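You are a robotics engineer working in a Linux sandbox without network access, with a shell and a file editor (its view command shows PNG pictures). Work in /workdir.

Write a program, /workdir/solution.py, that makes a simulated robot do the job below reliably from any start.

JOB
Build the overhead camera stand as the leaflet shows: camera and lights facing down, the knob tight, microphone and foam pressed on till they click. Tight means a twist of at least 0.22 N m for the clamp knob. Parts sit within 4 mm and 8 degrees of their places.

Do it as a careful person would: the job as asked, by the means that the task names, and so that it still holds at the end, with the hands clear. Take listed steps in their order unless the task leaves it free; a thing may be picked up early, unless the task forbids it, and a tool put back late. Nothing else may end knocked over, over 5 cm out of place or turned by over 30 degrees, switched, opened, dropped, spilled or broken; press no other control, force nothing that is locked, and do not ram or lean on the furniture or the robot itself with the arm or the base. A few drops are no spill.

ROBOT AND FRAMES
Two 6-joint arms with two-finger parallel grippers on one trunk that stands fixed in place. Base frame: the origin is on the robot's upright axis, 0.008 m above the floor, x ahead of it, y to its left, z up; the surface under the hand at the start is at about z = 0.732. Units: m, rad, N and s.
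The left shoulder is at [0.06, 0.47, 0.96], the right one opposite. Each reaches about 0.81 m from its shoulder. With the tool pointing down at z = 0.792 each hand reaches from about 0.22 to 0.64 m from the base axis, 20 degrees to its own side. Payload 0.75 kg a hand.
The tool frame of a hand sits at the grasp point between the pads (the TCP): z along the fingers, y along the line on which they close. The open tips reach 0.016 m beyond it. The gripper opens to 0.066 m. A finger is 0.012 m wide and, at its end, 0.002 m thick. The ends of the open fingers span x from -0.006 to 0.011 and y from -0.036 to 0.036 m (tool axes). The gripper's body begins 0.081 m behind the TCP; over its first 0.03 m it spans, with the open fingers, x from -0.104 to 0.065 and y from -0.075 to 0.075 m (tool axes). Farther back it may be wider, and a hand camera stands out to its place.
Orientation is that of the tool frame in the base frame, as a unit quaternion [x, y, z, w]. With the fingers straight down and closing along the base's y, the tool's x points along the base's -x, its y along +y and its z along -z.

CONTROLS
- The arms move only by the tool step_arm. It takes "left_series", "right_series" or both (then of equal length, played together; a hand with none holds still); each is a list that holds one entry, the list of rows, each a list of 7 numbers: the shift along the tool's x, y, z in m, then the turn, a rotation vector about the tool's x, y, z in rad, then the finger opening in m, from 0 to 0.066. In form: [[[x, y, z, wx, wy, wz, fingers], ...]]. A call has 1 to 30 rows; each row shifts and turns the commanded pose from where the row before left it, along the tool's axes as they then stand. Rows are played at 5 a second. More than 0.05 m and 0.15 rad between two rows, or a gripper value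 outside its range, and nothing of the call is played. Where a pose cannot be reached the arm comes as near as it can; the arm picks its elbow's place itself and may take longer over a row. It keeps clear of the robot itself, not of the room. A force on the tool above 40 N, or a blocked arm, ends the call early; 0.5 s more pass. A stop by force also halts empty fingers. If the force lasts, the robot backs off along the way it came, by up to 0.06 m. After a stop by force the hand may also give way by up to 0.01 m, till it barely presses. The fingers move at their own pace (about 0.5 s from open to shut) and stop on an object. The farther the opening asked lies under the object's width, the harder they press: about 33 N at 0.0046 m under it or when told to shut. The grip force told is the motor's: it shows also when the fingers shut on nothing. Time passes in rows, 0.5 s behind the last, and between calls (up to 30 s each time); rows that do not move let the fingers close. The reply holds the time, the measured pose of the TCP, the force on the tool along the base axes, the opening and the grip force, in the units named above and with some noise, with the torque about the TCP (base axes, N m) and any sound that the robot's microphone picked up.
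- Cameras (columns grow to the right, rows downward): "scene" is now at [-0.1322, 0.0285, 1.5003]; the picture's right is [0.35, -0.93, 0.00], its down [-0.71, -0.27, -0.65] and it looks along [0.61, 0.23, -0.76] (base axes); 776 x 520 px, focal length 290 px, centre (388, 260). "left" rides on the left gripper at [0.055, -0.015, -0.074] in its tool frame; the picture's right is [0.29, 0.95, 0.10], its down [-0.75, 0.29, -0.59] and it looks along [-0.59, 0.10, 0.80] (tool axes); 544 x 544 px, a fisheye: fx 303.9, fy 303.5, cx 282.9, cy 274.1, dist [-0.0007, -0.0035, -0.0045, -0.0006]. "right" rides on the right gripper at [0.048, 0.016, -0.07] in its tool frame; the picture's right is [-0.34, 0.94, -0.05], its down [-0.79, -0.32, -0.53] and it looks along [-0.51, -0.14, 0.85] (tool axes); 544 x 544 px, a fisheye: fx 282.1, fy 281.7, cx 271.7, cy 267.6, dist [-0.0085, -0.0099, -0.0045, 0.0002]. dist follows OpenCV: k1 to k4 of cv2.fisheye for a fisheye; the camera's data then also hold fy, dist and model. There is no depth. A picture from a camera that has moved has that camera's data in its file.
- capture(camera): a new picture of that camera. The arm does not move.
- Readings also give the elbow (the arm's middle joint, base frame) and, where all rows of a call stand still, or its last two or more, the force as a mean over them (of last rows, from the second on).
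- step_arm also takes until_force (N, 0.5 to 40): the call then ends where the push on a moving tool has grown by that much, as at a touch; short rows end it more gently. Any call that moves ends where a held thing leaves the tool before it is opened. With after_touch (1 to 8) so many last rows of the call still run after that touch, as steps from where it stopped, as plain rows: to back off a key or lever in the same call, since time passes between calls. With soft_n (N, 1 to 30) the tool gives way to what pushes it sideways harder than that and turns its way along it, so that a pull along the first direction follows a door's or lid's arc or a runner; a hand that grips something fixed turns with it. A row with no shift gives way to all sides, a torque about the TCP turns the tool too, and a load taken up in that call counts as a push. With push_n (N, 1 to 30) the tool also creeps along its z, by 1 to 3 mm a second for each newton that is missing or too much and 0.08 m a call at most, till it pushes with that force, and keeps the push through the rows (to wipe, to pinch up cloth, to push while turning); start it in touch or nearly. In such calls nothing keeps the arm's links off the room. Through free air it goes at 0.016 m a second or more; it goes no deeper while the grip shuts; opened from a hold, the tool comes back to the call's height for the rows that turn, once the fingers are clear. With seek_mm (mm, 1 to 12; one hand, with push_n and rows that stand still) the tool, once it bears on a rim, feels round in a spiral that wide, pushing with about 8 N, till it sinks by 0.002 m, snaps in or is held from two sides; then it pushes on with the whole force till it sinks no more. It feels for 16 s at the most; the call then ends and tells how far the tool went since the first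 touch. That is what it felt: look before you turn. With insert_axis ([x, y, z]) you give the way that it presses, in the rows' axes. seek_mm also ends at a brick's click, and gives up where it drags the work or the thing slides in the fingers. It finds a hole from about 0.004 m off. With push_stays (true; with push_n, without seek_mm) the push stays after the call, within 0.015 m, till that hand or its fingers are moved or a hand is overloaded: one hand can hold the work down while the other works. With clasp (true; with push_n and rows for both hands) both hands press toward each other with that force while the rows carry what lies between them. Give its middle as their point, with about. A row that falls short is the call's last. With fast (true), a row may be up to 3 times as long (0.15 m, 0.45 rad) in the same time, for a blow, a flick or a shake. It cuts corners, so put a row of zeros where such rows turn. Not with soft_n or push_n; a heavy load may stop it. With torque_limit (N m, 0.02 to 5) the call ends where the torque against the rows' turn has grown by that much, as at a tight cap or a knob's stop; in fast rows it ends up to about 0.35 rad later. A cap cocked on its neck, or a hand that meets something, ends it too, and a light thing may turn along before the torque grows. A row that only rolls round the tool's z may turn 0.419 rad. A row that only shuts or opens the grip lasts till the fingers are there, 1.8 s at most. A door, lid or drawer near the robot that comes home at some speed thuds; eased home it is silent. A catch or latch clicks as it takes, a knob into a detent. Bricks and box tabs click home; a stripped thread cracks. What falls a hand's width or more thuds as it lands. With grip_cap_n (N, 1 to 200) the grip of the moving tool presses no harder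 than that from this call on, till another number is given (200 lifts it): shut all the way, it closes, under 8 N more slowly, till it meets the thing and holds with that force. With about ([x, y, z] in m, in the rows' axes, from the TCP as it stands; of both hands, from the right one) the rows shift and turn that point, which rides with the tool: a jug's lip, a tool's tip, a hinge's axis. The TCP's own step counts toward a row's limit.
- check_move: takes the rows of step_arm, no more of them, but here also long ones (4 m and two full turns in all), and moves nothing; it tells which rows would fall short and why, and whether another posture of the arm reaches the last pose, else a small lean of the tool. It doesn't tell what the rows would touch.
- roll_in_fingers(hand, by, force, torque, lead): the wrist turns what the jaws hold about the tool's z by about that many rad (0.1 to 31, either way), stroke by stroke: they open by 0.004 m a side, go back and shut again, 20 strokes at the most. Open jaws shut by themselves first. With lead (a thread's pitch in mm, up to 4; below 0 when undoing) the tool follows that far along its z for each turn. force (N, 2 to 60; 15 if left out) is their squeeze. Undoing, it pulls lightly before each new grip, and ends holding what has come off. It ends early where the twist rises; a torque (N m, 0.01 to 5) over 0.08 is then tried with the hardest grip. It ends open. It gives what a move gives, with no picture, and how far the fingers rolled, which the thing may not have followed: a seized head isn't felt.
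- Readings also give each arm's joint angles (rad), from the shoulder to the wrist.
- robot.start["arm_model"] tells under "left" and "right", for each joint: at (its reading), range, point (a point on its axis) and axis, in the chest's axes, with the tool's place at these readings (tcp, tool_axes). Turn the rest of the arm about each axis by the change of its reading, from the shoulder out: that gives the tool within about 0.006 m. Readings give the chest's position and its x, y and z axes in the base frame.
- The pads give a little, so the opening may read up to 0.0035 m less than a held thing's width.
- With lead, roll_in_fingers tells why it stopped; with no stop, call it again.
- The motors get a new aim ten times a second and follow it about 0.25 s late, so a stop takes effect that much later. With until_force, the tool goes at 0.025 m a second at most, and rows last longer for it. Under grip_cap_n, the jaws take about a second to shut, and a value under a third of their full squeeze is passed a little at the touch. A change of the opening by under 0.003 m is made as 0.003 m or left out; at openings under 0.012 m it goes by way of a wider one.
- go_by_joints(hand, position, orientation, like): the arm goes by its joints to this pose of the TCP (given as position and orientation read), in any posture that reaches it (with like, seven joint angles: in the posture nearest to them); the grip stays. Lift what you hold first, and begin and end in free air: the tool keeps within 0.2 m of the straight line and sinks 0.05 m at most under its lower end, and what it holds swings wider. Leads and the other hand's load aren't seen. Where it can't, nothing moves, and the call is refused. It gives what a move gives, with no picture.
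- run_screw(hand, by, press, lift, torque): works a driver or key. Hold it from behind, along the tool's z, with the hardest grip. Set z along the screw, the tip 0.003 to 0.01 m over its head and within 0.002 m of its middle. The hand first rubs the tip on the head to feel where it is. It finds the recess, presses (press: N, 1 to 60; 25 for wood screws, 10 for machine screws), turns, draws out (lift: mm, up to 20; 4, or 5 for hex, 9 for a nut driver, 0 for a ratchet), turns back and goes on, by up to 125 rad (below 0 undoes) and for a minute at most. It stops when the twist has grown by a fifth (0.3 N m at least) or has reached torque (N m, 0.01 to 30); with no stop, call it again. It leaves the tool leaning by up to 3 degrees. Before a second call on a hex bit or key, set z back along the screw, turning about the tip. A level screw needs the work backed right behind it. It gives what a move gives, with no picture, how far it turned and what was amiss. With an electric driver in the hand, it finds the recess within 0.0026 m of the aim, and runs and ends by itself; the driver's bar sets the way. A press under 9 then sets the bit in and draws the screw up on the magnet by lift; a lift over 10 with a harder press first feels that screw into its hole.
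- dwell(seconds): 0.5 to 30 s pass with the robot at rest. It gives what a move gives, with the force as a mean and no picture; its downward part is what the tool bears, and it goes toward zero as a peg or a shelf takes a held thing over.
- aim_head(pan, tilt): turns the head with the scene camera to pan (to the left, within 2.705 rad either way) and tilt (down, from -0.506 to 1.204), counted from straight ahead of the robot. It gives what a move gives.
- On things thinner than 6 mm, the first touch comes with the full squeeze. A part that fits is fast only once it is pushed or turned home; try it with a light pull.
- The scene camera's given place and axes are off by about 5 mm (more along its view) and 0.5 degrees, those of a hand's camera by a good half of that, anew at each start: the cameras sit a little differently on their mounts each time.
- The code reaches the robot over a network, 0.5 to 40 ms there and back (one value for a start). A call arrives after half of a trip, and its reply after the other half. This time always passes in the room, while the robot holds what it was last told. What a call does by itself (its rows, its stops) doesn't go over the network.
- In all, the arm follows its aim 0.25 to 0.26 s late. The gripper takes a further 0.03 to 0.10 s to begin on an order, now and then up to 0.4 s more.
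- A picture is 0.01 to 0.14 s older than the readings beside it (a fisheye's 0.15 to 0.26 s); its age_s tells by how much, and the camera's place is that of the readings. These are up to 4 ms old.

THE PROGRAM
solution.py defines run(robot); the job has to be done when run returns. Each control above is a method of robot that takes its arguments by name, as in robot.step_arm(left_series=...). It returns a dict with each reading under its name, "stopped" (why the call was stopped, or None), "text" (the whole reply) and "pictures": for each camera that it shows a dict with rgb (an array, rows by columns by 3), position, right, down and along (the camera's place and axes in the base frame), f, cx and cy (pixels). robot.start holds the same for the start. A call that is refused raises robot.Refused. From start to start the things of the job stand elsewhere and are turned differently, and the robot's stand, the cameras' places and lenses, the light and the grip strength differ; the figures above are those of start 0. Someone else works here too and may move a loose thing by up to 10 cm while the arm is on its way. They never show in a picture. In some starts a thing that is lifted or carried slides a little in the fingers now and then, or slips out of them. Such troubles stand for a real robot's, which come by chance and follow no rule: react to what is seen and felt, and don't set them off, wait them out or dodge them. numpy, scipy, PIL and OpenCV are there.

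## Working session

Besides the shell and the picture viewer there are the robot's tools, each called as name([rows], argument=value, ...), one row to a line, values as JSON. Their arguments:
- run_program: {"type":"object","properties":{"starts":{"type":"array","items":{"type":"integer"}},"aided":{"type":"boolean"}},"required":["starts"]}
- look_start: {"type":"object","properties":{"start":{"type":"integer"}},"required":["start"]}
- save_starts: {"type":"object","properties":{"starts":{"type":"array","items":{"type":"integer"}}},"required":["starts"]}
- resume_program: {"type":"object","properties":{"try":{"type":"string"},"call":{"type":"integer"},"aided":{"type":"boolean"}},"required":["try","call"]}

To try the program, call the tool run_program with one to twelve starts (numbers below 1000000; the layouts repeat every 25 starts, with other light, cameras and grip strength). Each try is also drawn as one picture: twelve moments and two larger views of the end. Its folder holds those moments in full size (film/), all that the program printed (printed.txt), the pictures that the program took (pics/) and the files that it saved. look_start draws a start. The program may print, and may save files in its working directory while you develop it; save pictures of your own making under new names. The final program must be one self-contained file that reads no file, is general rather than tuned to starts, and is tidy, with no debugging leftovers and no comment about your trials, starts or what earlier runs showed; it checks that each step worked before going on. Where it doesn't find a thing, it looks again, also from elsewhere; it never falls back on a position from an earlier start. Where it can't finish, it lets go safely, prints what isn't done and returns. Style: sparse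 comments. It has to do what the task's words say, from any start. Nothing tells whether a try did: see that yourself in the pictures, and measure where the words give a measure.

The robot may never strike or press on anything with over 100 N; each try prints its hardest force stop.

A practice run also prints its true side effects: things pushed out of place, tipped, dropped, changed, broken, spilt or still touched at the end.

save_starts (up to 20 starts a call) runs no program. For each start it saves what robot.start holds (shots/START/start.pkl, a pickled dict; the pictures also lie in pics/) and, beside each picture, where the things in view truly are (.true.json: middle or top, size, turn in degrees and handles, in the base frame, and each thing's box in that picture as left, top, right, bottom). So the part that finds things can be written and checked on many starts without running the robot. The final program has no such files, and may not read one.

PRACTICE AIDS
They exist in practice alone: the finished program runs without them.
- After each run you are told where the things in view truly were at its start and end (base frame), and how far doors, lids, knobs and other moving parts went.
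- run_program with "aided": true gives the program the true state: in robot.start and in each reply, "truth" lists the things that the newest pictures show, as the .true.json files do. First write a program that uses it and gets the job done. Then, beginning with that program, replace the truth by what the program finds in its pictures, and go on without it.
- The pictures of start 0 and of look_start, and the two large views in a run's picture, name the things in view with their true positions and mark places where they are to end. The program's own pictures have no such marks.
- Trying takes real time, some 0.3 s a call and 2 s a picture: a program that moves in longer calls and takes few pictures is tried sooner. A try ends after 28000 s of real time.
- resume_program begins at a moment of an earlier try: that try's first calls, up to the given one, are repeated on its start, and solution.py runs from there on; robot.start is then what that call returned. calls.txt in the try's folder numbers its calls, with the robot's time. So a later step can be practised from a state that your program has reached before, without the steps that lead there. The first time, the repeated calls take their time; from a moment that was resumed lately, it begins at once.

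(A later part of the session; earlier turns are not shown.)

```bash
cd /workdir && cat src/c_parts.py src/h_plan.py
```

```text
# ---------------------------------------------------------------- the kit
# Sizes in mm. Each part's z is up as built, its y points to the stand's rear and its origin is at its foot.

COLOURS = ("dark", "pale", "red", "orange", "yellow", "green", "blue", "steel")


def draw_board(m):
    m.box(-400, 400, -160, 160, -8, 0, foot=False)
    ribs = [(x, y, 20, 3) for x in (-350, -190) for y in (36, 82)] + [(x, 108, 4, 12) for x in (-330, -210)]
    for x, y, a, b in ribs + [(180, 63, 18, 3), (180, -110, 30, 3), (279, -103, 6, 15), (325, -103, 2, 15)]:
        m.box(x - a, x + a, y - b, y + b, 0.7, 8)
    m.round(8, 0, 7, -235, -30, rims=())


def draw_leaflet(m):
    face = unit([0, -270, 130])
    corners = [(-213, 0, 0), (213, 0, 0), (213, 130, 270), (-213, 130, 270)]
    for a, b in zip(corners, np.roll(corners, -1, 0)):
        m.segment(a, b, face, face)
    m.solid(corners + [(-213, 196, 0), (213, 196, 0)])
    m.paint("pale", [(x, 130 * u, 270 * u) for x in (-195, -100, 0, 100, 195) for u in (0.06, 0.3, 0.6, 0.85)], face)


def draw_base(m):
    m.box(-99.7, 99.7, -151.7, 27.7, 2.8, 12)
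    m.box(-18.6, 18.6, -18.6, 18.6, 12, 67.3)
    m.outline(-10.1, 10.1, -10.1, 10.1, 66.1, sunk=True)
    for x in range(-80, 81, 20):
        m.segment((x, -144, 12), (x, -20, 12), line=True)
    for y in range(-132, -31, 20):
        m.segment((-92, y, 12), (92, y, 12), line=True)
    m.tray(62, 0, 28.5, 19.5, 12, 17.6)
    m.paint("dark", [(x, y, 12) for x in (-90, -50, 50, 90) for y in (-142, -82, -42, 23)])


def draw_post(m):
    m.box(-10, 10, -10, 10, 0, 150.3)
    m.box(-6, 6, -6, 6, 150.3, 207, foot=False)
    m.round(3.75, 207, 222.7, rims=(1,))
    for side in spins(4)[:, :3, 0]:
        m.paint("steel", [(10 if z < 150 else 6) * side + z * Z for z in range(8, 205, 16)], side)


def draw_hub(m, height, colour):
    m.box(-13.95, 13.95, -13.95, 13.95, 0.3, height - 0.3)
    for z, face in ((0.3, -1), (height - 0.3, 1)):
        m.outline(-6.15, 6.15, -6.15, 6.15, z, face)
        m.paint_ring(colour, 11, z, face, n=8)
    for side in spins(4)[:, :3, 0]:
        m.paint(colour, [14 * side + k * np.cross(side, Z) + height / 2 * Z for k in (-8, 8)], side)


def draw_yoke(m):
    draw_hub(m, 22, "red")
    m.box(-92, 92, -28, -13.95, 0.3, 7.4)
    for k in (-1, 1):
        m.box(68 * k, 92 * k, -53, -28, 0.3, 7.4)
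        m.box(58 * k, 102 * k, -97, -53, 0.3, 7.4)
        for z, face in ((0.3, -1), (7.4, 1)):
            m.circle(80 * k, -75, 15.45, z, face)
            m.paint("red", [(x * k, y, z) for x, y in ((25, -21), (55, -21), (80, -21), (80, -45), (64, -91),
                                                      (96, -91), (64, -59), (96, -59))], face * Z)


def draw_boom(m):
    draw_hub(m, 22, "blue")
    m.box(-12, 12, 13.95, 69.7, 0.3, 7.6)
    m.box(-12, 12, -76.2, -13.95, 0.3, 7.6)
    m.box(-32.8, 32.8, -123.8, -76.2, 0.3, 7)
    m.round(3.6, 7.6, 31.3, y=56, rims=(1,))
    m.round(3.2, 7.6, 17, y=-48, rims=(1,))
    m.tray(0, -100, 32.8, 23.8, 7, 13.6)
    for z, face in ((0.3, -1), (7.6, 1)):
        m.circle(12.2, -100, 12.45, min(z, 7), face)
        m.paint("blue", [(x, y, z) for x in (-8, 8) for y in (64, 30, -30, -65)]
                + [(-22, -88, z), (-22, -112, z), (-8, -100, z), (24, -116, z), (24, -84, z)], face * Z)


def draw_spacer(m):
    draw_hub(m, 14, "dark")


def draw_ring(m, radius, height, bore, colour):
    m.round(radius, 0, height)
    m.paint_ring(colour, radius, height / 2, 0)
    for z, face in ((0, -1), (height, 1)):
        m.circle(0, 0, bore, z, face)
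        m.paint_ring(colour, 0.7 * radius, z, face)


def draw_washer(m):
    draw_ring(m, 12, 3, 4.3, "steel")


def draw_weight(m):
    draw_ring(m, 19, 18, 4.5, "yellow")


def draw_knob(m):
    m.prism(17 * spins(6)[:, :2, 0], 8, 20)
    m.round(9, 0, 8, rims=(-1,))
    m.circle(0, 0, 4.15, 20)
    m.paint_ring("dark", 10, 20)
    m.paint_ring("dark", 12, 8, -1)
    m.paint_ring("dark", 14.8, 14, 0, n=6)


def draw_puck(m):
    m.round(20, 9.6, 27.3)
    m.round(14.8, 0.3, 9.6, rims=(-1,))
    m.circle(0, 0, 5.1, 28)
    m.paint_ring("dark", 13, 27.3)
    m.paint_ring("dark", 20, 18, 0)
    m.paint_ring("yellow", 2, 28, n=4)
    m.paint_ring("pale", 14.8, 4, 0)
    m.paint_ring("pale", 8, 0.3, -1)


def draw_battery(m):
    m.box(-25, 25, -16, 16, 0.5, 17.6)
    m.outline(-10.3, 10.3, -4.75, 4.75, 17.8)
    for colour, z, face in (("pale", 17.8, 1), ("green", 0.5, -1)):
        m.paint(colour, [(x, y, z) for x in np.linspace(-7, 7, 6) for y in (-2, 0, 2)], face * Z)
    for k in (-1, 1):
        m.paint("green", [(x, y, 9 + 8.6 * k) for x in (-18, 0, 18) for y in (-11, 11)], k * Z)
        m.paint("green", [(x, 16 * k, 9) for x in (-18, 0, 18)], k * Y)
        m.paint("green", [(25 * k, y, 9) for y in (-9, 9)], k * X)


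def draw_camera(m):
    m.box(-28.7, 28.7, -19.9, 19.9, 8.2, 30.5)
    m.round(11.7, 0, 8.2, x=12.2, rims=(-1,))
    m.outline(-25.4, 15.6, -16.2, 16.2, 31)
    m.circle(22, 9.1, 3.1, 31)
    m.paint("dark", [(x, y, 31) for x in (-21, -5, 10) for y in (-10, 10)])
    m.paint("pale", [(22, y, 30.5) for y in (-14, -8, -2)])
    m.paint_ring("red", 0.5, 31, x=22, y=9.1, n=2)
    for k in (-1, 1):
        m.paint("pale", [(x, 20 * k, 20) for x in (-18, 0, 18)], k * Y)
        m.paint("pale", [(29 * k, y, 20) for y in (-10, 10)], k * X)
        m.paint("pale", [(x, 10 * k, 8.2) for x in (-22, -10)], -Z)


def draw_microphone(m):
    m.round(9, 0, 26)
    m.round(5.9, 26, 37, rims=(-1,))
    m.round(5.9, 37, 39, top=4, rims=(1,))
    m.circle(0, 0, 3.6, 0, -1)
    for colour, radius, z in (("pale", 9, 6), ("pale", 9, 19), ("dark", 5.9, 30), ("dark", 5.9, 35)):
        m.paint_ring(colour, radius, z, 0)
    m.paint_ring("dark", 2, 39, n=3)


def draw_foam(m):
    m.round(12, 0, 19)
    m.round(12, 19, 25, top=8.9, rims=(1,))
    m.circle(0, 0, 6.2, 0, -1)
    for radius, z, face in ((12, 5, 0), (12, 15, 0), (5, 25, 1), (9, 0, -1)):
        m.paint_ring("orange", radius, z, face)


def finger_shape(opening):
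    m = Shape(1, 1.5)
    for k in (-1, 1):
        a, b, c, d, e, f, g, h, *root = (np.array([x, k * (y + opening / MM / 2), z]) for x, y, z in (
            (-1.5, -0.1, 16), (8.6, -0.1, 16), (-17.6, 4.3, -30), (17.2, 4.8, -30), (8.6, 1.45, 16), (17.2, 22.7, -30),
            (-1.5, 1.45, 16), (-17.6, 22.7, -30), (-24, 2, -54), (-24, 24, -54), (22, 2, -42), (22, 25, -42),
            (30, 0, -53), (30, 24, -53), (24, 0, -80), (24, 24, -80)))
        flank = unit(np.cross(Y, b - d))
        m.segment(a, c, -k * Y, -X)
        m.segment(b, d, -k * Y, flank)
        m.segment(e, f, flank, k * unit(np.cross(e - f, X)))
        m.segment(a, b, -k * Y, Z)
        m.solid([a, b, c, d, e, f, g, h])
        m.solid([c, d, f, h] + root[:4])
        m.solid(root)
    return m.finish(prune=False)


class Kind:
    """What a part looks like, where it goes and how it may be held.

    seat: the part that carries it and its place there; rise: how far above that it first meets its seat,
    of which lead is a loose fit; drop: how far above its seat it has to be let go; clicks: it is a push fit;
    sides: turns about z that leave it the same (0: round); flips: it fits either way up;
    floors: how many of its solids are too flat to hide anything;
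    grips: middle, closing axis and width of each pinch, with how far the fingertips reach past the middle.
    """

    def __init__(self, draw, colours, seat=None, rise=0, sides=1, grips=(), flips=False, pitch=1.5,
                 lead=0, drop=0, clicks=False, floors=0):
        self.draw, self.seat, self.sides, self.grips, self.pitch = draw, seat, sides, grips, pitch
        self.heights, self.clicks, self.floors = np.array([rise, rise - lead, drop]) * MM, clicks, floors
        self.colours = [COLOURS.index(colour) for colour in colours.split()]
        self.keyed = sides in (1, 2, 4)
        self.twins = spins(sides or 24)
        if flips:
            self.twins = np.concatenate([self.twins, self.twins @ turn(0, np.pi)])


HUB_GRIPS = [((0, -1, 12), X, 28, 7), ((0, 0, 16), Y, 28, 4), ((0, 0, 17), X, 28, 2)]
PUCK_GRIPS = [((0, 0, 19), Y, 40, 4), ((0, 0, 22), Y, 40, 2)]
KIT = {
    "board": Kind(draw_board, "", pitch=5, floors=12),
    "leaflet": Kind(draw_leaflet, "pale", pitch=7),
    "base": Kind(draw_base, "dark", pitch=3, floors=1),
    "post": Kind(draw_post, "pale", ("base", 0, 0, 12), 55.5, 4,
                 [((0, 0, z), Y, 20, b) for z, b in ((100, 6), (125, 6), (78, 5), (110, 2), (140, 2), (50, 2), (25, 2))],
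                 pitch=2.5),
    "yoke": Kind(draw_yoke, "red", ("post", 0, 0, 150.2), 72.8, 1,
                 HUB_GRIPS + [((x, -21, 4), Y, 14, 2) for x in (-40, 40)], pitch=3, lead=16),
    "spacer": Kind(draw_spacer, "dark", ("post", 0, 0, 172.3), 50.7, 4, [((0, 0, 7), Y, 28, 2), ((0, 0, 11), Y, 28, 1)],
                   flips=True, lead=16),
    "boom": Kind(draw_boom, "blue", ("post", 0, 0, 186.4), 36.6, 1,
                 HUB_GRIPS + [((0, y, 4), X, 24, 2) for y in (-30, -62)], pitch=2.5, lead=16),
    "washer": Kind(draw_washer, "pale", ("post", 0, 0, 208.4), 14.6, 0, [((0, 0, 1.5), Y, 24, b) for b in (2.5, 0.9)],
                   flips=True, drop=4),
    "knob": Kind(draw_knob, "dark", ("post", 0, 0, 211.4), 11.6, 6,
                 [((0, 0, z), axis, 33.5, b) for z, b in ((14, 5), (16, 2)) for axis in (Y, X)]),
    "battery": Kind(draw_battery, "green", ("base", 62, 0, 13.3), 4.5, 2,
                    [((0, 0, 11), Y, 32, 2), ((0, 0, 12), X, 50, 2)] + [((x, 0, 13), Y, 32, 2) for x in (-16, 16)]
                    + [((0, y, 13), X, 50, 2) for y in (-10, 10)]),
    "first light": Kind(draw_puck, "dark", ("yoke", 80, -75, -2.2), 9.5, 0, PUCK_GRIPS),
    "second light": Kind(draw_puck, "dark", ("yoke", -80, -75, -2.2), 9.5, 0, PUCK_GRIPS),
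    "weight": Kind(draw_weight, "yellow", ("boom", 0, 56, 8), 24, 0, [((0, 0, 9), Y, 38, 3), ((0, 0, 13), Y, 38, 2)],
                   flips=True),
    "camera": Kind(draw_camera, "pale dark", ("boom", 0, -100, 0.7), 7, 1,
                   [((0, 0, 22), Y, 40, 4), ((0, 0, 23), X, 58, 4)] + [((x, 0, 24), Y, 40, 3) for x in (-15, 15)]),
    "microphone": Kind(draw_microphone, "pale dark", ("boom", 0, -48, 8), 10, 0,
                       [((0, 0, z), Y, 18, b) for z, b in ((16, 4), (20, 2), (8, 2))], clicks=True),
    "foam": Kind(draw_foam, "orange", ("microphone", 0, 0, 26), 13, 0, [((0, 0, 12), Y, 24, 5), ((0, 0, 15), Y, 24, 2)],
                 clicks=True),
}


# ---------------------------------------------------------------- grasps

GAPS = np.array([14, 10, 7]) * MM       # how much wider than a part the fingers open, from roomy to tight
HOVERS = np.array([22, 15, 9]) * MM     # how high above a place a part is brought before it is lowered
SKEWS = np.array([0, -15, 15, -30, 30]) * DEG


class Grasp:
    """The tool's pose in a part's frame, with the part's width between the fingers."""

    def __init__(self, T, width, cost=0.0, firm=True):
        self.T, self.width, self.cost, self.firm = T, width, cost, firm
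        self.openings = np.minimum(width + GAPS, WIDEST)

    def fits(self, thing):
        balls = np.vstack([hand_balls(self.openings[0]), hand_balls(self.width + (1.5 if self.firm else 7) * MM)])
        return (depth_in(thing.shape.solids, apply(self.T, balls[:, :3])) + balls[:, 3]).max() < 0


def grasps_of(thing, scale, rough):
    """The pinches of a part at every lean of the hand. Rough ones are skewed and serve only to carry it."""
    grasps, kind = [], thing.kind
    for rank, (middle, axis, width, beyond) in enumerate(kind.grips):
        for y, skewed in itertools.product((axis, -axis)[:1 + kind.sides % 2], SKEWS if rough and kind.keyed else [0]):
            upright = pose(p=np.array(middle) * scale * MM) @ turn(2, skewed) @ pose(np.c_[np.cross(y, -Z), y, -Z])
            back = pose(p=np.array([-3.5, 0, beyond - 16 - 11 * abs(skewed)]) * MM)
            tools = upright @ turn(1, np.arange(-180, 180, 2.5 if rough and not skewed else 7.5) * DEG) @ back
            grasps += [Grasp(T, width * scale * MM * (1 + 0.7 * abs(skewed)), 0.6 * rank + 6 * abs(skewed), not skewed)
                       for T in tools]
    return grasps


class Place:
    """A pose of a part, with what it costs each arm to have it there in each grasp."""

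    def __init__(self, thing, T, rise=0.0, drop=0.0, cost=0.0):
        self.T, self.rise, self.drop, self.cost = T, rise, drop, cost
        self.poses = T @ thing.twins

    def rate(self, arm, grasps, floor):
        """Costs by grasp, twin and wrist posture, leaving obstacles aside."""
        tools = self.poses @ np.array([grasp.T for grasp in grasps])[:, None]
        lean = angle(tools[..., :3, 2], -Z)
        usable = lean < np.where(tools[..., 2, 3] - floor > 0.08, 95 * DEG, 62 * DEG)
        usable &= norm(apply(tools, -LINKS[6]) - arm.shoulder[:3, 3], axis=-1) < 0.605
        cost = np.full(lean.shape + (2,), np.inf, np.float32)
        T = tools[usable]
        q, above = arm.postures(T), arm.postures(moved(T, (self.rise + HOVERS[0]) * Z))
        cost[usable] = (np.maximum(strain(q), 0.7 * strain(above)) + (lean[usable, None] / (32 * DEG)) ** 2
                        + np.where(abs(q - above).max(-1) < 1, 0, np.inf))
        return cost

    def room(self, space, tools, opening, hover):
        """The hand's clearance at the place and on its ways in and out."""
        tools = moved(tools, self.drop * Z)
        ways = [tools @ pose(p=-u * hover * Z) for u in (0, 1, 2.2)]
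        ways += [moved(tools, u * (self.rise - self.drop + hover) * Z) for u in (0.5, 1)]
        return space.around_hand(np.array(ways), opening).min(0)

    def crowding(self, space, grasp, twins):
        """What the obstacles add to those costs."""
        tools = self.poses[twins] @ grasp.T
        roomy, tight = (self.room(space, tools, grasp.openings[k], HOVERS[k]) for k in (0, -1))
        tight = np.minimum(tight, 0.3 * space.around_forearm(space.arm.postures(tools)[:, 0]))
        cost = 3 * np.exp(-np.maximum(tight, -MM) / (1.5 * MM)) + 1.5 * np.exp(-np.maximum(roomy, 0) / (2 * MM))
        cost += 3 * (space.around_hand(tools @ pose(p=-0.07 * Z), grasp.openings[-1]) < 0)
        return np.where(tight > -MM, cost, np.inf)


class Stance:
    """One way of having a part at a place: the arm, its grasp and posture, and the part's pose."""

    def __init__(self, place, space, grasp, twin, branch, cost):
        self.place, self.arm, self.grasp, self.twin, self.cost = place, space.arm, grasp, twin, cost
        self.T = place.poses[twin]
        tool = self.T @ grasp.T
        self.q = self.arm.postures(tool)[branch]
        self.opening, self.hover = max(itertools.product(grasp.openings, HOVERS), key=lambda pair: (
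            min(place.room(space, tool, *pair), 2.5 * MM) + 0.1 * sum(pair)))


class Planner:
    """Finds the cheapest chain of grasps that brings a part to one of its goals, by way of other places."""

    REGRIP = 5.0

    def __init__(self, world, thing, goals, stops=(), lift=0.0, rough=False):
        self.thing, self.spaces = thing, {arm: Space(world, arm, [thing], alone=True) for arm in world.arms}
        grasps = grasps_of(thing, world.scale, rough)
        self.holder = thing.parent if thing.parent in world.arms else None
        if self.holder:
            grasps.append(Grasp(inv(thing.local), self.holder.grasp.width, np.inf, self.holder.grasp.firm))
        self.holds = list(itertools.product(world.arms, grasps))
        self.places = [*goals, *stops] + ([] if self.holder else [Place(thing, thing.pose, lift)])
        self.goals = len(goals)
        self.tables = [np.concatenate([place.rate(arm, grasps, world.table_height) for arm in world.arms])
                       for place in self.places]
        self.best = np.array([table.min((1, 2)) for table in self.tables])
        self.best[:self.goals, [not grasp.firm for _, grasp in self.holds]] = np.inf
        self.effort = np.array([grasp.cost + thing.mistrust(grasp.T) for grasp in grasps] * 2)
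        self.checked, self.stances = set(), []

    def chain(self):
        """The cheapest list of (place, hold) by the present costs."""
        extra = np.array([place.cost for place in self.places])
        taking = self.best + self.effort
        remaining = np.where(np.arange(len(self.places)) < self.goals, extra, np.inf)
        for _ in range(4):
            holding = (self.best + remaining[:, None]).min(0)
            remaining[self.goals:] = (extra + self.REGRIP + (taking + holding).min(1))[self.goals:]
        holding = (self.best + remaining[:, None]).min(0)
        links, place = [], len(self.places) - 1
        if self.holder:
            hold = max(i for i, (arm, _) in enumerate(self.holds) if arm is self.holder)
            place, total = (self.best[:, hold] + remaining).argmin(), holding[hold]
            links.append((place, hold))
        else:
            total = remaining[place] - self.REGRIP
        while np.isfinite(total) and place >= self.goals:
            hold = (taking[place] + holding).argmin()
            links.append((place, hold))
            place = (self.best[:, hold] + remaining).argmin()
            links.append((place, hold))
        return links, total

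    def solve(self):
        """Checks the cheapest chains for obstacles till one stands, and returns its cost."""
        while True:
            links, total = self.chain()
            if not np.isfinite(total):
                return total
            if self.checked.issuperset(links):
                for p, h in links:
                    (arm, grasp), choice = self.holds[h], divmod(self.tables[p][h].argmin(), 2)
                    self.stances.append(Stance(self.places[p], self.spaces[arm], grasp, *choice, self.best[p, h]))
                return total
            for p, h in set(links) - self.checked:
                (arm, grasp), costs = self.holds[h], self.tables[p][h]
                twins = np.flatnonzero(np.isfinite(costs).any(1))
                costs[twins] += self.places[p].crowding(self.spaces[arm], grasp, twins)[:, None]
                self.best[p, h] = costs.min()
                self.checked.add((p, h))
                if np.isfinite(grasp.cost) and not grasp.fits(self.thing):
                    self.best[:, h] = np.inf
```

```bash
cd /workdir && cat src/b_shape.py src/d_view.py dev/dbg.py dev/main.py mk.sh
```

```text
# ---------------------------------------------------------------- shapes

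class Shape:
    """A part as convex solids, sampled edges and coloured spots. Built in mm, kept in m."""

    def __init__(self, scale, pitch=2.0):
        self.k, self.pitch = scale * MM, pitch
        self.edges = np.zeros((0, 14))      # point, tangent, two face normals, drawn (1) or sunk (-1), number
        self.spots = np.zeros((0, 7))       # point, normal, colour
        self.solids, self.corners, self.cones = [], [], []

    def _edge(self, points, tangents, n1, n2, line=False):
        rows = np.zeros((len(points), 14))
        rows[:, :3], rows[:, 3:6], rows[:, 6:9], rows[:, 9:12] = points * self.k, tangents, n1, n2
        rows[:, 12:] = line, len(self.edges)
        self.edges = np.vstack([self.edges, rows])

    def segment(self, a, b, n1=Z, n2=Z, line=False):
        a, b = np.array(a, float), np.array(b, float)
        length = norm(b - a)
        n = int(np.ceil(2 * (length / self.pitch) ** 0.7))
        end = min(0.3, 1.5 / length)
        self._edge(a + np.linspace(end, 1 - end, n)[:, None] * (b - a), unit(b - a), n1, n2, line)

    def circle(self, x, y, r, z, face=1, wall=0):
        n = int(np.ceil(4 * (np.pi * r / self.pitch) ** 0.7)) + 4
        a = np.arange(n) * 2 * np.pi / n
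        out = np.c_[np.cos(a), np.sin(a), 0 * a]
        self._edge([x, y, z] + r * out, np.cross(Z, out), face * Z, wall * out if wall else face * Z)

    def outline(self, x0, x1, y0, y1, z, face=1, sunk=False):
        ring = [(x0, y0, z), (x1, y0, z), (x1, y1, z), (x0, y1, z)]
        for a, b in zip(ring, np.roll(ring, -1, 0)):
            self.segment(a, b, face * Z, face * Z, -sunk)

    def solid(self, corners):
        corners = np.array(corners, float) * self.k
        self.corners.append(corners)
        self.solids.append(np.unique(ConvexHull(corners).equations.round(7), axis=0))

    def prism(self, ring, z0, z1, foot=True):
        ring = np.c_[ring, np.zeros(len(ring))]
        after = np.roll(ring, -1, 0)
        walls = unit(np.cross(after - ring, Z))
        for a, b, wall, before in zip(ring, after, walls, np.roll(walls, 1, 0)):
            self.segment(a + z1 * Z, b + z1 * Z, Z, wall)
            if foot:
                self.segment(a + z0 * Z, b + z0 * Z, -Z, wall)
            self.segment(a + z0 * Z, a + z1 * Z, before, wall)
        self.solid(np.vstack([ring + z0 * Z, ring + z1 * Z]))

    def box(self, x0, x1, y0, y1, z0, z1, foot=True):
        (x0, x1), (y0, y1) = sorted((x0, x1)), sorted((y0, y1))
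        self.prism([(x0, y0), (x1, y0), (x1, y1), (x0, y1)], z0, z1, foot)

    def tray(self, x, y, half_x, half_y, z0, z1, wall=2.8):
        for k in (-1, 1):
            self.box(x + k * half_x, x + k * (half_x - wall), y - half_y, y + half_y, z0, z1, foot=False)
            for j in (-1, 1):
                self.box(x + k * (half_x - wall), x + k * 0.46 * half_x, y + j * half_y, y + j * (half_y - wall),
                         z0, z1, foot=False)

    def round(self, r, z0, z1, x=0, y=0, top=None, rims=(-1, 1)):
        top = top or r
        for face in rims:
            self.circle(x, y, *((top, z1) if face > 0 else (r, z0)), face, 1)
        self.cones.append(np.array([x, y, r, top, z0, z1]) * self.k)
        self.solid([(x + s * np.cos(a), y + s * np.sin(a), z)
                    for a in np.arange(12) * np.pi / 6 for s, z in ((r, z0), (top, z1))])

    def paint(self, colour, points, normals=Z):
        rows = np.zeros((len(points), 7))
        rows[:, :3], rows[:, 3:6], rows[:, 6] = np.array(points) * self.k, normals, COLOURS.index(colour)
        self.spots = np.vstack([self.spots, rows])

    def paint_ring(self, colour, r, z, face=1, x=0, y=0, n=10):
        a = (np.arange(n) + 0.5) * 2 * np.pi / n
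        out = np.c_[np.cos(a), np.sin(a), 0 * a]
        self.paint(colour, [x, y, z] + r * out, face * Z if face else out)

    def finish(self, prune=True):
        """Drops the edges that lie inside the part or on a joint between its solids."""
        e, keep = self.edges, np.ones(len(self.edges), bool)
        n1, n2 = e[:, 6:9], e[:, 9:12]
        for probe in (0.6 * n1 - 0.2 * n2, 0.6 * n2 - 0.2 * n1):
            keep &= depth_in(self.solids, e[:, :3] + probe * MM) < 0
        self.edges = e[keep | (e[:, 12] < 0) | (not prune)]
        self.points = np.vstack(self.corners)
        self.middle = (self.points.min(0) + self.points.max(0)) / 2
        self.radius = norm(self.points - self.middle, axis=1).max()
        return self

    def seen_from(self, eye):
        """The edge samples that show from a point given in the part's frame."""
        e = self.edges
        ray = unit(eye - e[:, :3])
        f1, f2 = (ray * e[:, 6:9]).sum(1), (ray * e[:, 9:12]).sum(1)
        rows = [e[np.maximum(f1, f2) > 0.12]]
        for i, (x, y, r0, r1, z0, z1) in enumerate(self.cones):
            d = norm(eye[:2] - [x, y])
            r = r0 + (r1 - r0) * (eye[2] - z0) / (z1 - z0)
            if d < 1.15 * abs(r) or d < 0.3 * abs(eye[2] - z0):
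                continue
            u = np.linspace(0.15, 0.85, max(2, int((z1 - z0) / self.k / self.pitch)))[:, None]
            for side in (-1, 1):
                out = rot(Z * (heading(eye - [x, y, 0]) + side * np.arccos(r / d)))[:, 0]
                a, b = [x, y, z0] + r0 * out, [x, y, z1] + r1 * out
                rest = np.r_[unit(b - a), out, out, 0, -2 * i - 1 - (side > 0)]
                rows.append(np.c_[a + u * (b - a), np.tile(rest, (len(u), 1))])
        e = np.vstack(rows)
        lifted = e[:, :3] + 1.5 * MM * e[:, 6:9] * (e[:, 12:13] < 0)
        return e[~hidden(self.solids, eye, lifted, -0.25 * MM)]


def stack(solids):
    return np.vstack(solids), np.cumsum([0] + [len(s) for s in solids[:-1]])


def placed(solids, T):
    back = inv(T)
    return [s @ back for s in solids]


def depth_in(solids, points):
    """How deep each point lies in the nearest solid; negative outside."""
    planes, starts = stack(solids)
    return -np.maximum.reduceat(points @ planes[:, :3].T + planes[:, 3], starts, 1).min(1)


def hidden(solids, eye, points, margin):
    if not solids or not len(points):
        return np.zeros(len(points), bool)
    planes, starts = stack(solids)
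    slope = ((points - eye) @ planes[:, :3].T).astype(np.float32) + 1e-12
    t = (margin - planes[:, :3] @ eye - planes[:, 3]).astype(np.float32) / slope
    enter = np.maximum.reduceat(np.where(slope < 0, t, 0), starts, 1)
    leave = np.minimum.reduceat(np.where(slope > 0, t, 1), starts, 1)
    return (np.maximum(enter, 0) < np.minimum(leave, 1)).any(1)


# ---------------------------------------------------------------- pictures

def camera_pose(picture):
    axes = np.stack([picture["right"], picture["down"], picture["along"]], 1)
    return pose(Rotation.from_matrix(axes).as_matrix(), picture["position"])


class Match:
    """A shape's pose in a camera's frame, with the share of its edges and colours that were found there."""

    def __init__(self, M, score=0.0, count=0, information=None):
        self.M, self.score, self.count, self.information, self.surprise = M, score, count, information, 0.0


class Head:
    name, q = "scene", None

    def __init__(self):
        self.mount, self.white = None, np.ones(3)

    def eye(self, _):
        return self.mount


class View:
    def __init__(self, picture, camera):
        self.camera, self.q, self.lens = camera, camera.q, picture.get("dist")
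        self.focal = np.array([picture["f"], picture.get("fy", picture["f"])])
        self.centre = np.array([picture["cx"], picture["cy"]])
        self.image = cv2.GaussianBlur(picture["rgb"].astype(np.float32), (0, 0), 0.7)
        self.size = np.array(self.image.shape[1::-1])
        self.fingers = [] if self.q is None else placed(finger_shape(camera.width).solids, inv(camera.mount))
        self.blockers = self.fingers
        self.grains = {}

    @property
    def pose(self):
        return self.camera.eye(self.q)

    def balance(self, uv):
        """Takes the camera's colour cast from places that are mostly grey."""
        pixels = self.sample(uv[None])[0].clip(1)
        self.camera.white = np.median(pixels / pixels.mean(1, keepdims=True), 0)

    def tints(self):
        """How well each pixel shows each of the colours, from 0 to 1."""
        rgb = self.image / self.camera.white.astype(np.float32)
        red, green, blue = np.moveaxis(np.log(rgb + 7), 2, 0)
        warm, gold, hue, light = red - green, green - blue, red - blue, np.log(rgb.mean(2) + 1)
        light += 1.2 * hue - np.median(np.r_[4.8, light[(hue > 0.3) & (hue < 0.8) & (light > 4)]])
        grey = ramp(np.minimum(warm, gold), -0.25, -0.12)
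        bright = [ramp(warm, 0.75, 1.05), ramp(warm, 0.36, 0.52) * ramp(warm, 1.3, 1.05) * ramp(gold, 0.1, 0.25),
                  ramp(gold, 0.58, 0.8) * ramp(abs(warm - 0.22), 0.4, 0.27),
                  ramp(warm, -0.05, -0.22) * ramp(gold, 0, 0.2), ramp(gold, -0.12, -0.28)]
        neutral = grey * ramp(hue, 0.38, 0.24)
        return np.dstack([grey * ramp(hue, 0.8, 0.55) * ramp(light, 0.2, -0.1), neutral * ramp(light, -0.1, 0.12),
                          *bright, np.maximum(neutral, 0.45 * (1 - np.max(bright, 0)))])

    def project(self, P):
        if self.lens is None:
            return P[..., :2] / np.maximum(P[..., 2:], 1e-3) * self.focal + self.centre
        r = np.hypot(P[..., 0], P[..., 1])
        t = np.arctan2(r, P[..., 2])
        bent = t * np.polyval([*self.lens[::-1], 1], t * t)
        return P[..., :2] * (bent / np.maximum(r, 1e-9))[..., None] * self.focal + self.centre

    def inside(self, uv):
        within = (uv > 4).all(-1) & (uv < self.size - 5).all(-1)
        return within if self.lens is None else within & (norm((uv - self.centre) / self.focal, axis=-1) < 0.95)

    def sample(self, uv, image=None, mode=cv2.INTER_CUBIC):
        uv = uv.astype(np.float32)
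        return cv2.remap(self.image if image is None else image, uv[..., 0], uv[..., 1], mode,
                         borderMode=cv2.BORDER_REPLICATE)

    def shows(self, P):
        return self.inside(self.project(P)) & (P[:, 2] > 0.01) & ~hidden(self.blockers, np.zeros(3), P, 0.7 * MM)

    def edges(self, shape, M, fine=True):
        """The visible edge samples, their places in the picture and their normals there. Fine ones include the grid."""
        e = shape.seen_from(inv(M)[:3, 3])
        e = e[self.shows(apply(M, e[:, :3])) & (fine | (e[:, 12] < 1))]
        uv = self.project(apply(M, e[:, :3]))
        return e, uv, unit(self.project(apply(M, e[:, :3] + 1e-4 * e[:, 3:6])) - uv)[:, ::-1] * [1, -1]

    def crossings(self, e, uv, normal, reach):
        """The three clearest edges across each sample: their offsets in pixels and their weights."""
        offsets = np.arange(-reach - 3, reach + 4)
        along = normal[:, None, ::-1] * [-1, 1]
        profile = sum(self.sample(uv[:, None] + offsets[:, None] * normal[:, None] + k * along)
                      for k in (-1.5, 0, 1.5)) / 3
        light = np.maximum(profile.mean(2), 0)
        ridge = 1.3 * np.maximum(2 * light[:, 2:-2] - light[:, :-4] - light[:, 4:], 0)
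        change = np.where(e[:, 12:13] > 0, ridge, norm(profile[:, 3:-1] - profile[:, 1:-3], axis=2))
        a, b, c = change[:, :-2], change[:, 1:-1], change[:, 2:]
        place = offsets[3:-3] + np.clip((a - c) / np.minimum(2 * (a - 2 * b + c), -1e-6), -0.5, 0.5)
        contrast = (b / (5 + 0.06 * light[:, 3:-3])) ** 2
        weight = ((b > a) & (b >= c)) * contrast / (1 + contrast) * np.sqrt(b / (b.max(1, keepdims=True) + 1e-6))
        best = np.argsort(-weight, 1)[:, :3]
        return np.take_along_axis(place, best, 1), np.take_along_axis(weight, best, 1)

    def slopes(self, M, points, normal):
        P = apply(M, points)
        uv = self.project(P)
        g = np.stack([((self.project(P + 1e-5 * axis) - uv) * normal).sum(1) for axis in M[:3, :3].T], 1) / 1e-5
        return uv, np.c_[g, np.cross(points, g)]

    def fit(self, shape, M, expected, doubt, reaches):
        """Pulls the shape's edges onto the picture's, against a prior pose with covariance doubt."""
        prior = np.linalg.inv(doubt)
        for reach in reaches:
            e, start, normal = self.edges(shape, M, reach < 5)
            if len(e) < 6:
                return Match(M)
            offsets, weights = self.crossings(e, start, normal, reach)
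            for spread in reach * np.array([0.6, 0.45, 0.3, 0.3]):
                uv, J = self.slopes(M, e[:, :3], normal)
                misses = offsets - ((uv - start) * normal).sum(1)[:, None]
                trust = weights * np.exp(-0.5 * (misses / spread) ** 2)
                pick = np.arange(len(e)), trust.argmax(1)
                W = trust[pick] / (1.5 * spread) ** 2
                H = J.T @ (J * W[:, None])
                M = M @ step(np.linalg.solve(H + prior, J.T @ (W * misses[pick]) + prior @ gap(M, expected)))
        score = trust[pick].mean() * min(1, 0.4 + 0.8 * self.agreement(shape, M)[0])
        return Match(M, score, len(e), H * 60 / (60 + len(e)))

    def spots(self, shape, M):
        """The visible colour spots: their places in the picture, their colours and their weights."""
        s, eye = shape.spots, inv(M)[:3, 3]
        facing = (unit(eye - s[:, :3]) * s[:, 3:6]).sum(1)
        seen = (facing > 0.25) & self.shows(apply(M, s[:, :3])) & ~hidden(shape.solids, eye, s[:, :3] + MM * s[:, 3:6], 0)
        return self.project(apply(M, s[seen, :3])), s[seen, 6].astype(int), facing[seen]

    def agreement(self, shape, M, shifts=np.zeros((1, 2))):
        uv, colours, weights = self.spots(shape, M)
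        u, v = np.clip(uv + shifts[:, None] + 0.5, 0, self.size - 1).astype(int).T
        glare = self.image[v, u, 1] > 240
        return (weights @ np.maximum(self.tints[v, u, colours[:, None]], 0.6 * glare) + 0.4) / (weights.sum() + 0.5)

    def directions(self, blur):
        """The picture's edges as doubled-angle vectors."""
        if blur not in self.grains:
            image = cv2.GaussianBlur(self.image, (0, 0), 0.6 * blur)
            scale = (24 + 0.32 * image.mean(2, keepdims=True)) / blur ** 0.5
            gx, gy = cv2.Sobel(image, -1, 1, 0) / scale, cv2.Sobel(image, -1, 0, 1) / scale
            xx, yy, xy = (gx * gx).sum(2), (gy * gy).sum(2), (gx * gy).sum(2)
            grain = np.dstack([xx - yy, 2 * xy]) / (1 + xx + yy)[..., None]
            self.grains[blur] = cv2.GaussianBlur(grain, (0, 0), 1.2 * blur)
        return self.grains[blur]

    def sweep(self, shape, poses):
        """How well the edges of a wooden shape agree with the picture's in each of the poses."""
        M, scores = inv(self.pose) @ poses, []
        e = shape.seen_from(inv(M[len(M) // 2])[:3, 3])
        e = e[norm(apply(M[len(M) // 2], e[:, :3]), axis=1) < 0.45]
        covered = cv2.dilate(cv2.erode(self.tints[..., :-1].max(2), np.ones((5, 5))), np.ones((17, 17)))
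        grain = self.directions(2) * (1 - covered.astype(np.float32))[..., None]
        for some in np.array_split(M, 12):
            uv, ahead = (self.project(apply(some, e[:, :3] + k * e[:, 3:6])) for k in (0, MM))
            u, v = np.moveaxis(unit(ahead - uv), 2, 0)
            found = self.sample(uv, grain, cv2.INTER_NEAREST) * self.inside(uv)[..., None] if len(e) else uv
            scores.extend((found[..., 0] * (v * v - u * u) - 2 * found[..., 1] * u * v).sum(1))
        return np.array(scores)

    def slide(self, shape, M, reach, blur=1):
        """Shifts the shape across the picture to where its edges and colours agree best."""
        e, uv, n = (a[::max(1, len(a) // 150)] for a in self.edges(shape, M, False))
        if len(e) < 6:
            return Match(M)
        marks = 2 * blur * np.arange(-(reach // (2 * blur)), reach // (2 * blur) + 1)
        shifts = np.stack(np.meshgrid(marks, marks), -1).reshape(-1, 2)
        found = self.sample(uv + shifts[:, None], self.directions(blur), cv2.INTER_NEAREST)
        scores = found.reshape(len(shifts), -1) @ np.c_[n[:, 0] ** 2 - n[:, 1] ** 2, 2 * n[:, 0] * n[:, 1]].ravel()
        scores = scores / (len(e) + 8) * (0.3 + 0.7 * self.agreement(shape, M, shifts))
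        middle = apply(M, e[:, :3].mean(0))
        J = (self.project(middle + 1e-5 * np.eye(3)) - self.project(middle)).T / 1e-5
        return Match(moved(M, np.linalg.pinv(J) @ shifts[scores.argmax()]), scores.max(), len(e))


# ---- development only
import pickle, time, os, sys
cv2.setNumThreads(1)
np.set_printoptions(suppress=True, linewidth=200, precision=3)
_n = [0]; _lf = []; _clock = [0, 0]
def _draw(v, items, size=400, crop=True):
    im = (255 * (v.image[..., ::-1].clip(0, 255) / 255.) ** .7).astype('u1')
    al = np.vstack(list(items) + [np.zeros((0, 2))])
    if crop and len(al): c = (al.min(0) + al.max(0)) / 2; r = (al.max(0) - al.min(0)).max() / 2 + 35
    else: c = np.array(im.shape[1::-1]) / 2; r = c.max()
    z = size / 2 / r
    im = cv2.warpAffine(im, np.array([[z, 0, size / 2 - z * c[0]], [0, z, size / 2 - z * c[1]]]), (size, size), flags=cv2.INTER_CUBIC)
    for u in (al - c) * z + size / 2: cv2.circle(im, (int(u[0] * 16), int(u[1] * 16)), 8, (0, 255, 0), -1, cv2.LINE_AA, 4)
    return im
def _save(v, items, tag, **k):
    os.makedirs('dbg', exist_ok=True); _n[0] += 1
    im = _draw(v, items, **k); cv2.putText(im, '%d %s' % (_n[0], tag), (4, 16), 0, .55, (0, 255, 255), 1, cv2.LINE_AA)
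    cv2.imwrite('dbg/%04d.jpg' % _n[0], im); return _n[0]
def _f(x):
    if isinstance(x, np.ndarray): return '[' + ' '.join(('%.3f' if abs(x).max() < 1.3 and len(x) < 4 else '%.1f') % y for y in x.ravel()) + ']'
    if isinstance(x, (list, tuple)): return '(' + ' '.join(map(_f, x)) + ')'
    return '%.4g' % x if isinstance(x, (float, np.floating)) else str(x)
def log(*a):
    if not _lf: _lf.append(open('log.txt', 'w'))
    print(_clock[0], *map(_f, a), file=_lf[0], flush=True)
def log_match(w, v, th, m, tag, good):
    if m.count < 6: return
    n = _save(v, [v.edges(th.shape, m.M)[1]], '%s %s %.2f' % (v.camera.name[0], th.name, m.score))
    log('    see', n, v.camera.name[0], th.name, tag, 'ok' if good else 'BAD', '%.2f n%d s%.0f' % (m.score, m.count, m.surprise),
        gap(inv(v.pose) @ th.pose @ pose(p=th.shape.middle), m.M @ pose(p=th.shape.middle)) * 1000 if th.known else '')
def log_view(v, things, tag):
    v.blockers = []; log('    view', _save(v, [v.edges(t.shape, inv(v.pose) @ t.pose)[1] for t in things], tag, size=700), tag)
def log_arm(a, tag, *rest):
    log('  ', a.name[0], tag, *rest, 'F', a.force * 1.0, 'w %.1f' % (a.width * 1000), a.reply.get('heard', ''))
class Recorder:
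    def __init__(s, robot):
        s._r = robot; s.start = robot.start; s.Refused = robot.Refused; s._f = open('rec.pkl', 'wb'); s._put('start', {}, robot.start)
    def _put(s, name, k, r):
        if isinstance(r, dict): r = dict(r, pictures={c: {a: b for a, b in p.items() if a != 'rgb'} for c, p in r.get('pictures', {}).items()})
        pickle.dump((name, k, r), s._f); s._f.flush()
    def __getattr__(s, name):
        def call(**k):
            _clock[0] += 1
            try: r = getattr(s._r, name)(**k)
            except s.Refused as e: s._put(name, k, str(e)); log('REFUSED', name, e); raise
            s._put(name, k, r); _clock[1] = r.get('time_s', _clock[1])
            if r.get('heard') or r.get('stopped'): log('EVENT', r.get('heard'), r.get('stopped'))
            for a in ('left', 'right'):
                if norm(r.get(a + '_wrist_force', 0)) > 18: log('FORCE', a, r[a + '_wrist_force'])
            return r
        return call
class _P(pickle.Pickler):
    def persistent_id(s, o):
        if isinstance(o, Recorder): return 'robot'
        if isinstance(o, Kind): return 'K' + [n for n in KIT if KIT[n] is o][0]
        if isinstance(o, type) and globals().get(o.__name__) is o and o.__module__ == Kind.__module__: return 'C' + o.__name__
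def log_checkpoint(b, tag):
    os.makedirs('ck', exist_ok=True); _P(open('ck/%d.pkl' % _clock[0], 'wb')).dump(b)
    log('=====', tag, 't %.0f cpu %.0f' % (_clock[1], time.process_time()))
def restore(path, robot):
    class U(pickle.Unpickler):
        def persistent_load(s, i): return robot if i == 'robot' else KIT[i[1:]] if i[0] == 'K' else globals()[i[1:]]
    b = U(open(path, 'rb')).load(); b.world.redraw(); _clock[0] = int(os.path.basename(path)[:-4]); return b
_run = run
def run(robot):
    r = Recorder(robot)
    if robot.start['time_s'] > 1:
        import json
        b = restore(json.load(open('/workdir/tmp/resume.json'))['ck'], r)
        b.prepare = lambda: None
        class Again:
            def __new__(c, robot): globals()['Builder'] = type(b); return b
        _ck = log_checkpoint
        def prepare(): del b.prepare
        b.prepare = prepare; globals()['Builder'] = Again
    _run(r); log('===== END t %.0f cpu %.0f' % (_clock[1], time.process_time()))
#!/bin/bash
cd /workdir; cat src/[a-z]_*.py dev/dbg.py "$@" > solution.py; python3 -m py_compile solution.py
```

```bash
cd /workdir && python3 dev/sum.py '021*' | cut -c1-260; cat dev/p25.sh dev/lg.sh dev/pr.sh; cat src/a_geom.py | head -40
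```

```text
51: post@60 @90x1 yoke@144x2 spac@209x2 boom@260 @294x2 wash@346x2 knob@411x1 tigh@462x19[tw43] batt@800x15[1079 noin]F19 @1083 @1096x2 firs@1165x1 seco@1217x1 weig@1270x1 came@1318 @1352x2 micr@1437x1[1477 snap] foam@1482x1[1521 snap] micr@1617[1667 the force
53: post@49 @79x2 yoke@145 @177x2 spac@240 @270x2 boom@334x2 wash@390x1 knob@435x1 tigh@483x21[tw46] batt@797 @831x15[1115 noin] @1119x15F19 firs@1401 @1435x1 seco@1488x1 weig@1530x1 came@1585 @1620x1 batt@1742[1755 the force on the tool passed]F37 @1759 @1789
55: post@52 @78x1 yoke@132x2 spac@201x2 boom@262 @292x2 wash@347x15[636 noin] @640x7 knob@786x1 tigh@835x28[tw48] batt@1224x15[1496 noin] @1500x15 firs@1727x1 seco@1782x2 weig@1846x1 came@1889x1 micr@1987x4[2069 snap]F19 foam@2074x2[2145 snap] END@2227 t 2930 
56: post@52 @81x1 yoke@142 @174x2 spac@234x2 boom@295[308 the right arm can't reach th] @310 @340[355 gone] @358x2 wash@425x1 knob@472x2 tigh@541x34[tw41] batt@1026 @1054[1069 met] @1072x1F25 firs@1129x1 seco@1178x1 weig@1230x2 came@1284x1 micr@1348x1[1397 sna
58: post@111x1 yoke@162x2 spac@227x2 boom@300 @328x3 wash@393x1 knob@437x1 tigh@484x8[tw41] batt@703x1 firs@748x1 seco@792 @824x15[1115 noin] @1119x15[1382 noin] @1386x15[1648 noin] @1652x3 weig@1735x1 came@1781x1 micr@1879x1[1926 snap]F21 foam@1931x1[1979 sna
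59: post@51 @78x1 yoke@135x2 spac@196x2 boom@260 @291x2 wash@351x1 knob@396x1 tigh@450x9[tw2;580 gone] @592x5[tw3;670 gone] @682x8[tw44] batt@800 @833x2 firs@905x1 seco@965x1 weig@1013 @1044x1 came@1089x1 micr@1176x1[1220 snap] foam@1225x1[1267 snap] END@1345 
60: post@76 @107x1 yoke@156 @191x2 spac@249x2 boom@312[333 SLIP] @337x2 wash@393x1 knob@445x1 tigh@494x6[tw48] batt@655x1 firs@705x1 seco@750x1 weig@800x1[824 thud, thud;825 thud] came@856x1 firs@1002[1010 nograsp] @1012[1018 nograsp] @1020[1026 nograsp] @1028
63: post@72x2 yoke@132 @166x2 spac@222x4 boom@310x2 wash@360x1 knob@412x2 tigh@479x17[tw48] batt@785x9 firs@925x1 seco@974[998 SLIP] @1002 @1037x1 weig@1080x2 came@1150x1 micr@1223x1[1278 snap]F21 foam@1283x1[1328 snap] END@1382 t 1977 cpu 189
69: post@118x1 yoke@175 @209x2 spac@271x2 boom@334 @364x2 wash@425x2 knob@490x1 tigh@533x23[tw47] batt@865[886 shifted] @890[894 shifted] @898 @910x4 firs@987 @1023x15[1326 noin] @1330x15[1631 noin] @1635x15[1904 noin] @1908x15[2202 noin] @2206x15[2481 noin] @
70: post@52 @85x1 yoke@133 @163x2 spac@223 @253x2 boom@316x2 wash@372x2 knob@433x1 tigh@482x30[tw44] batt@914x1 firs@959 @992x1 seco@1051x1 weig@1099 @1134x1[1186 thud, thud, thud, thud] came@1189x1 firs@1425 @1457x1 seco@1511 @1655 END@1795 t 2924 cpu 420
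72: post@52x2 yoke@126x2 spac@184x2 boom@243 @275x2 wash@324x1 knob@366x1 tigh@411x8[tw45] batt@618 @650x15[847 noin] @851x15[1046 noin] @1050x15[1250 noin] @1254x15[1452 noin] @1456 @1471 @1505[1528 gone] @1531x15[1779 noin] @1783x8 firs@1913x1 seco@1962x1 we
73: post@63[75 gone] @77x1 yoke@165x2 spac@246x2 boom@309x2 wash@365x1 knob@413 @513 END@662 t 1102 cpu 171
cd /workdir;(python3 dev/plan25.py "range(0,25,2)" "$@" > tmp/p0.txt 2>&1 &  python3 dev/plan25.py "range(1,25,2)" "$@" > tmp/p1.txt 2>&1; wait); sort -n tmp/p0.txt tmp/p1.txt
#!/bin/bash
# lg.sh run from to [grep]
awk -v a=$2 -v b=$3 '$1>=a && $1<=b' /workdir/runs/$1/log.txt | grep -E "${4:-.}" | sed 's/  */ /g' | cut -c1-${W:-170}
#!/bin/bash
# probes: pr.sh run from to
awk -v a=$2 -v b=$3 '$1>=a && $1<=b' /workdir/runs/$1/log.txt | grep -E " (h|over|entered|press) " | sed 's/[][]/ /g' | awk '{if($3=="h") printf "%.1f(%.0f) ",$4-$7,$14; else if($2=="entered") printf "<%s %s %s> ",$3,$4,$5; else if($3=="press") printf "P%s:%s(%.0f) ",$4,$6,$11; else printf "\n%s %s: ",$1,$4}'; echo
"""Builds the overhead camera stand.

The parts are found by colour and located by fitting their edges in the hand cameras' pictures. One Kalman
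filter holds their poses together with the arms' joint offsets, the camera mounts and the kit's size.
Each part is then picked (and regripped if need be), sighted over its seat, lowered by feel and checked.
"""
import contextlib
import functools
import heapq
import itertools

import cv2
import numpy as np
from scipy.spatial import ConvexHull
from scipy.spatial.transform import Rotation

MM = 0.001
DEG = np.pi / 180
X, Y, Z = np.eye(3)
norm = np.linalg.norm


class Trouble(Exception):
    """A step did not work."""


# ---------------------------------------------------------------- geometry

def unit(v):
    v = np.asarray(v, float)
    return v / np.maximum(norm(v, axis=-1, keepdims=True), 1e-12)


def rot(vector):
    return cv2.Rodrigues(np.asarray(vector, float))[0]


def rotvec(R):
    return Rotation.from_matrix(R).as_rotvec()
```

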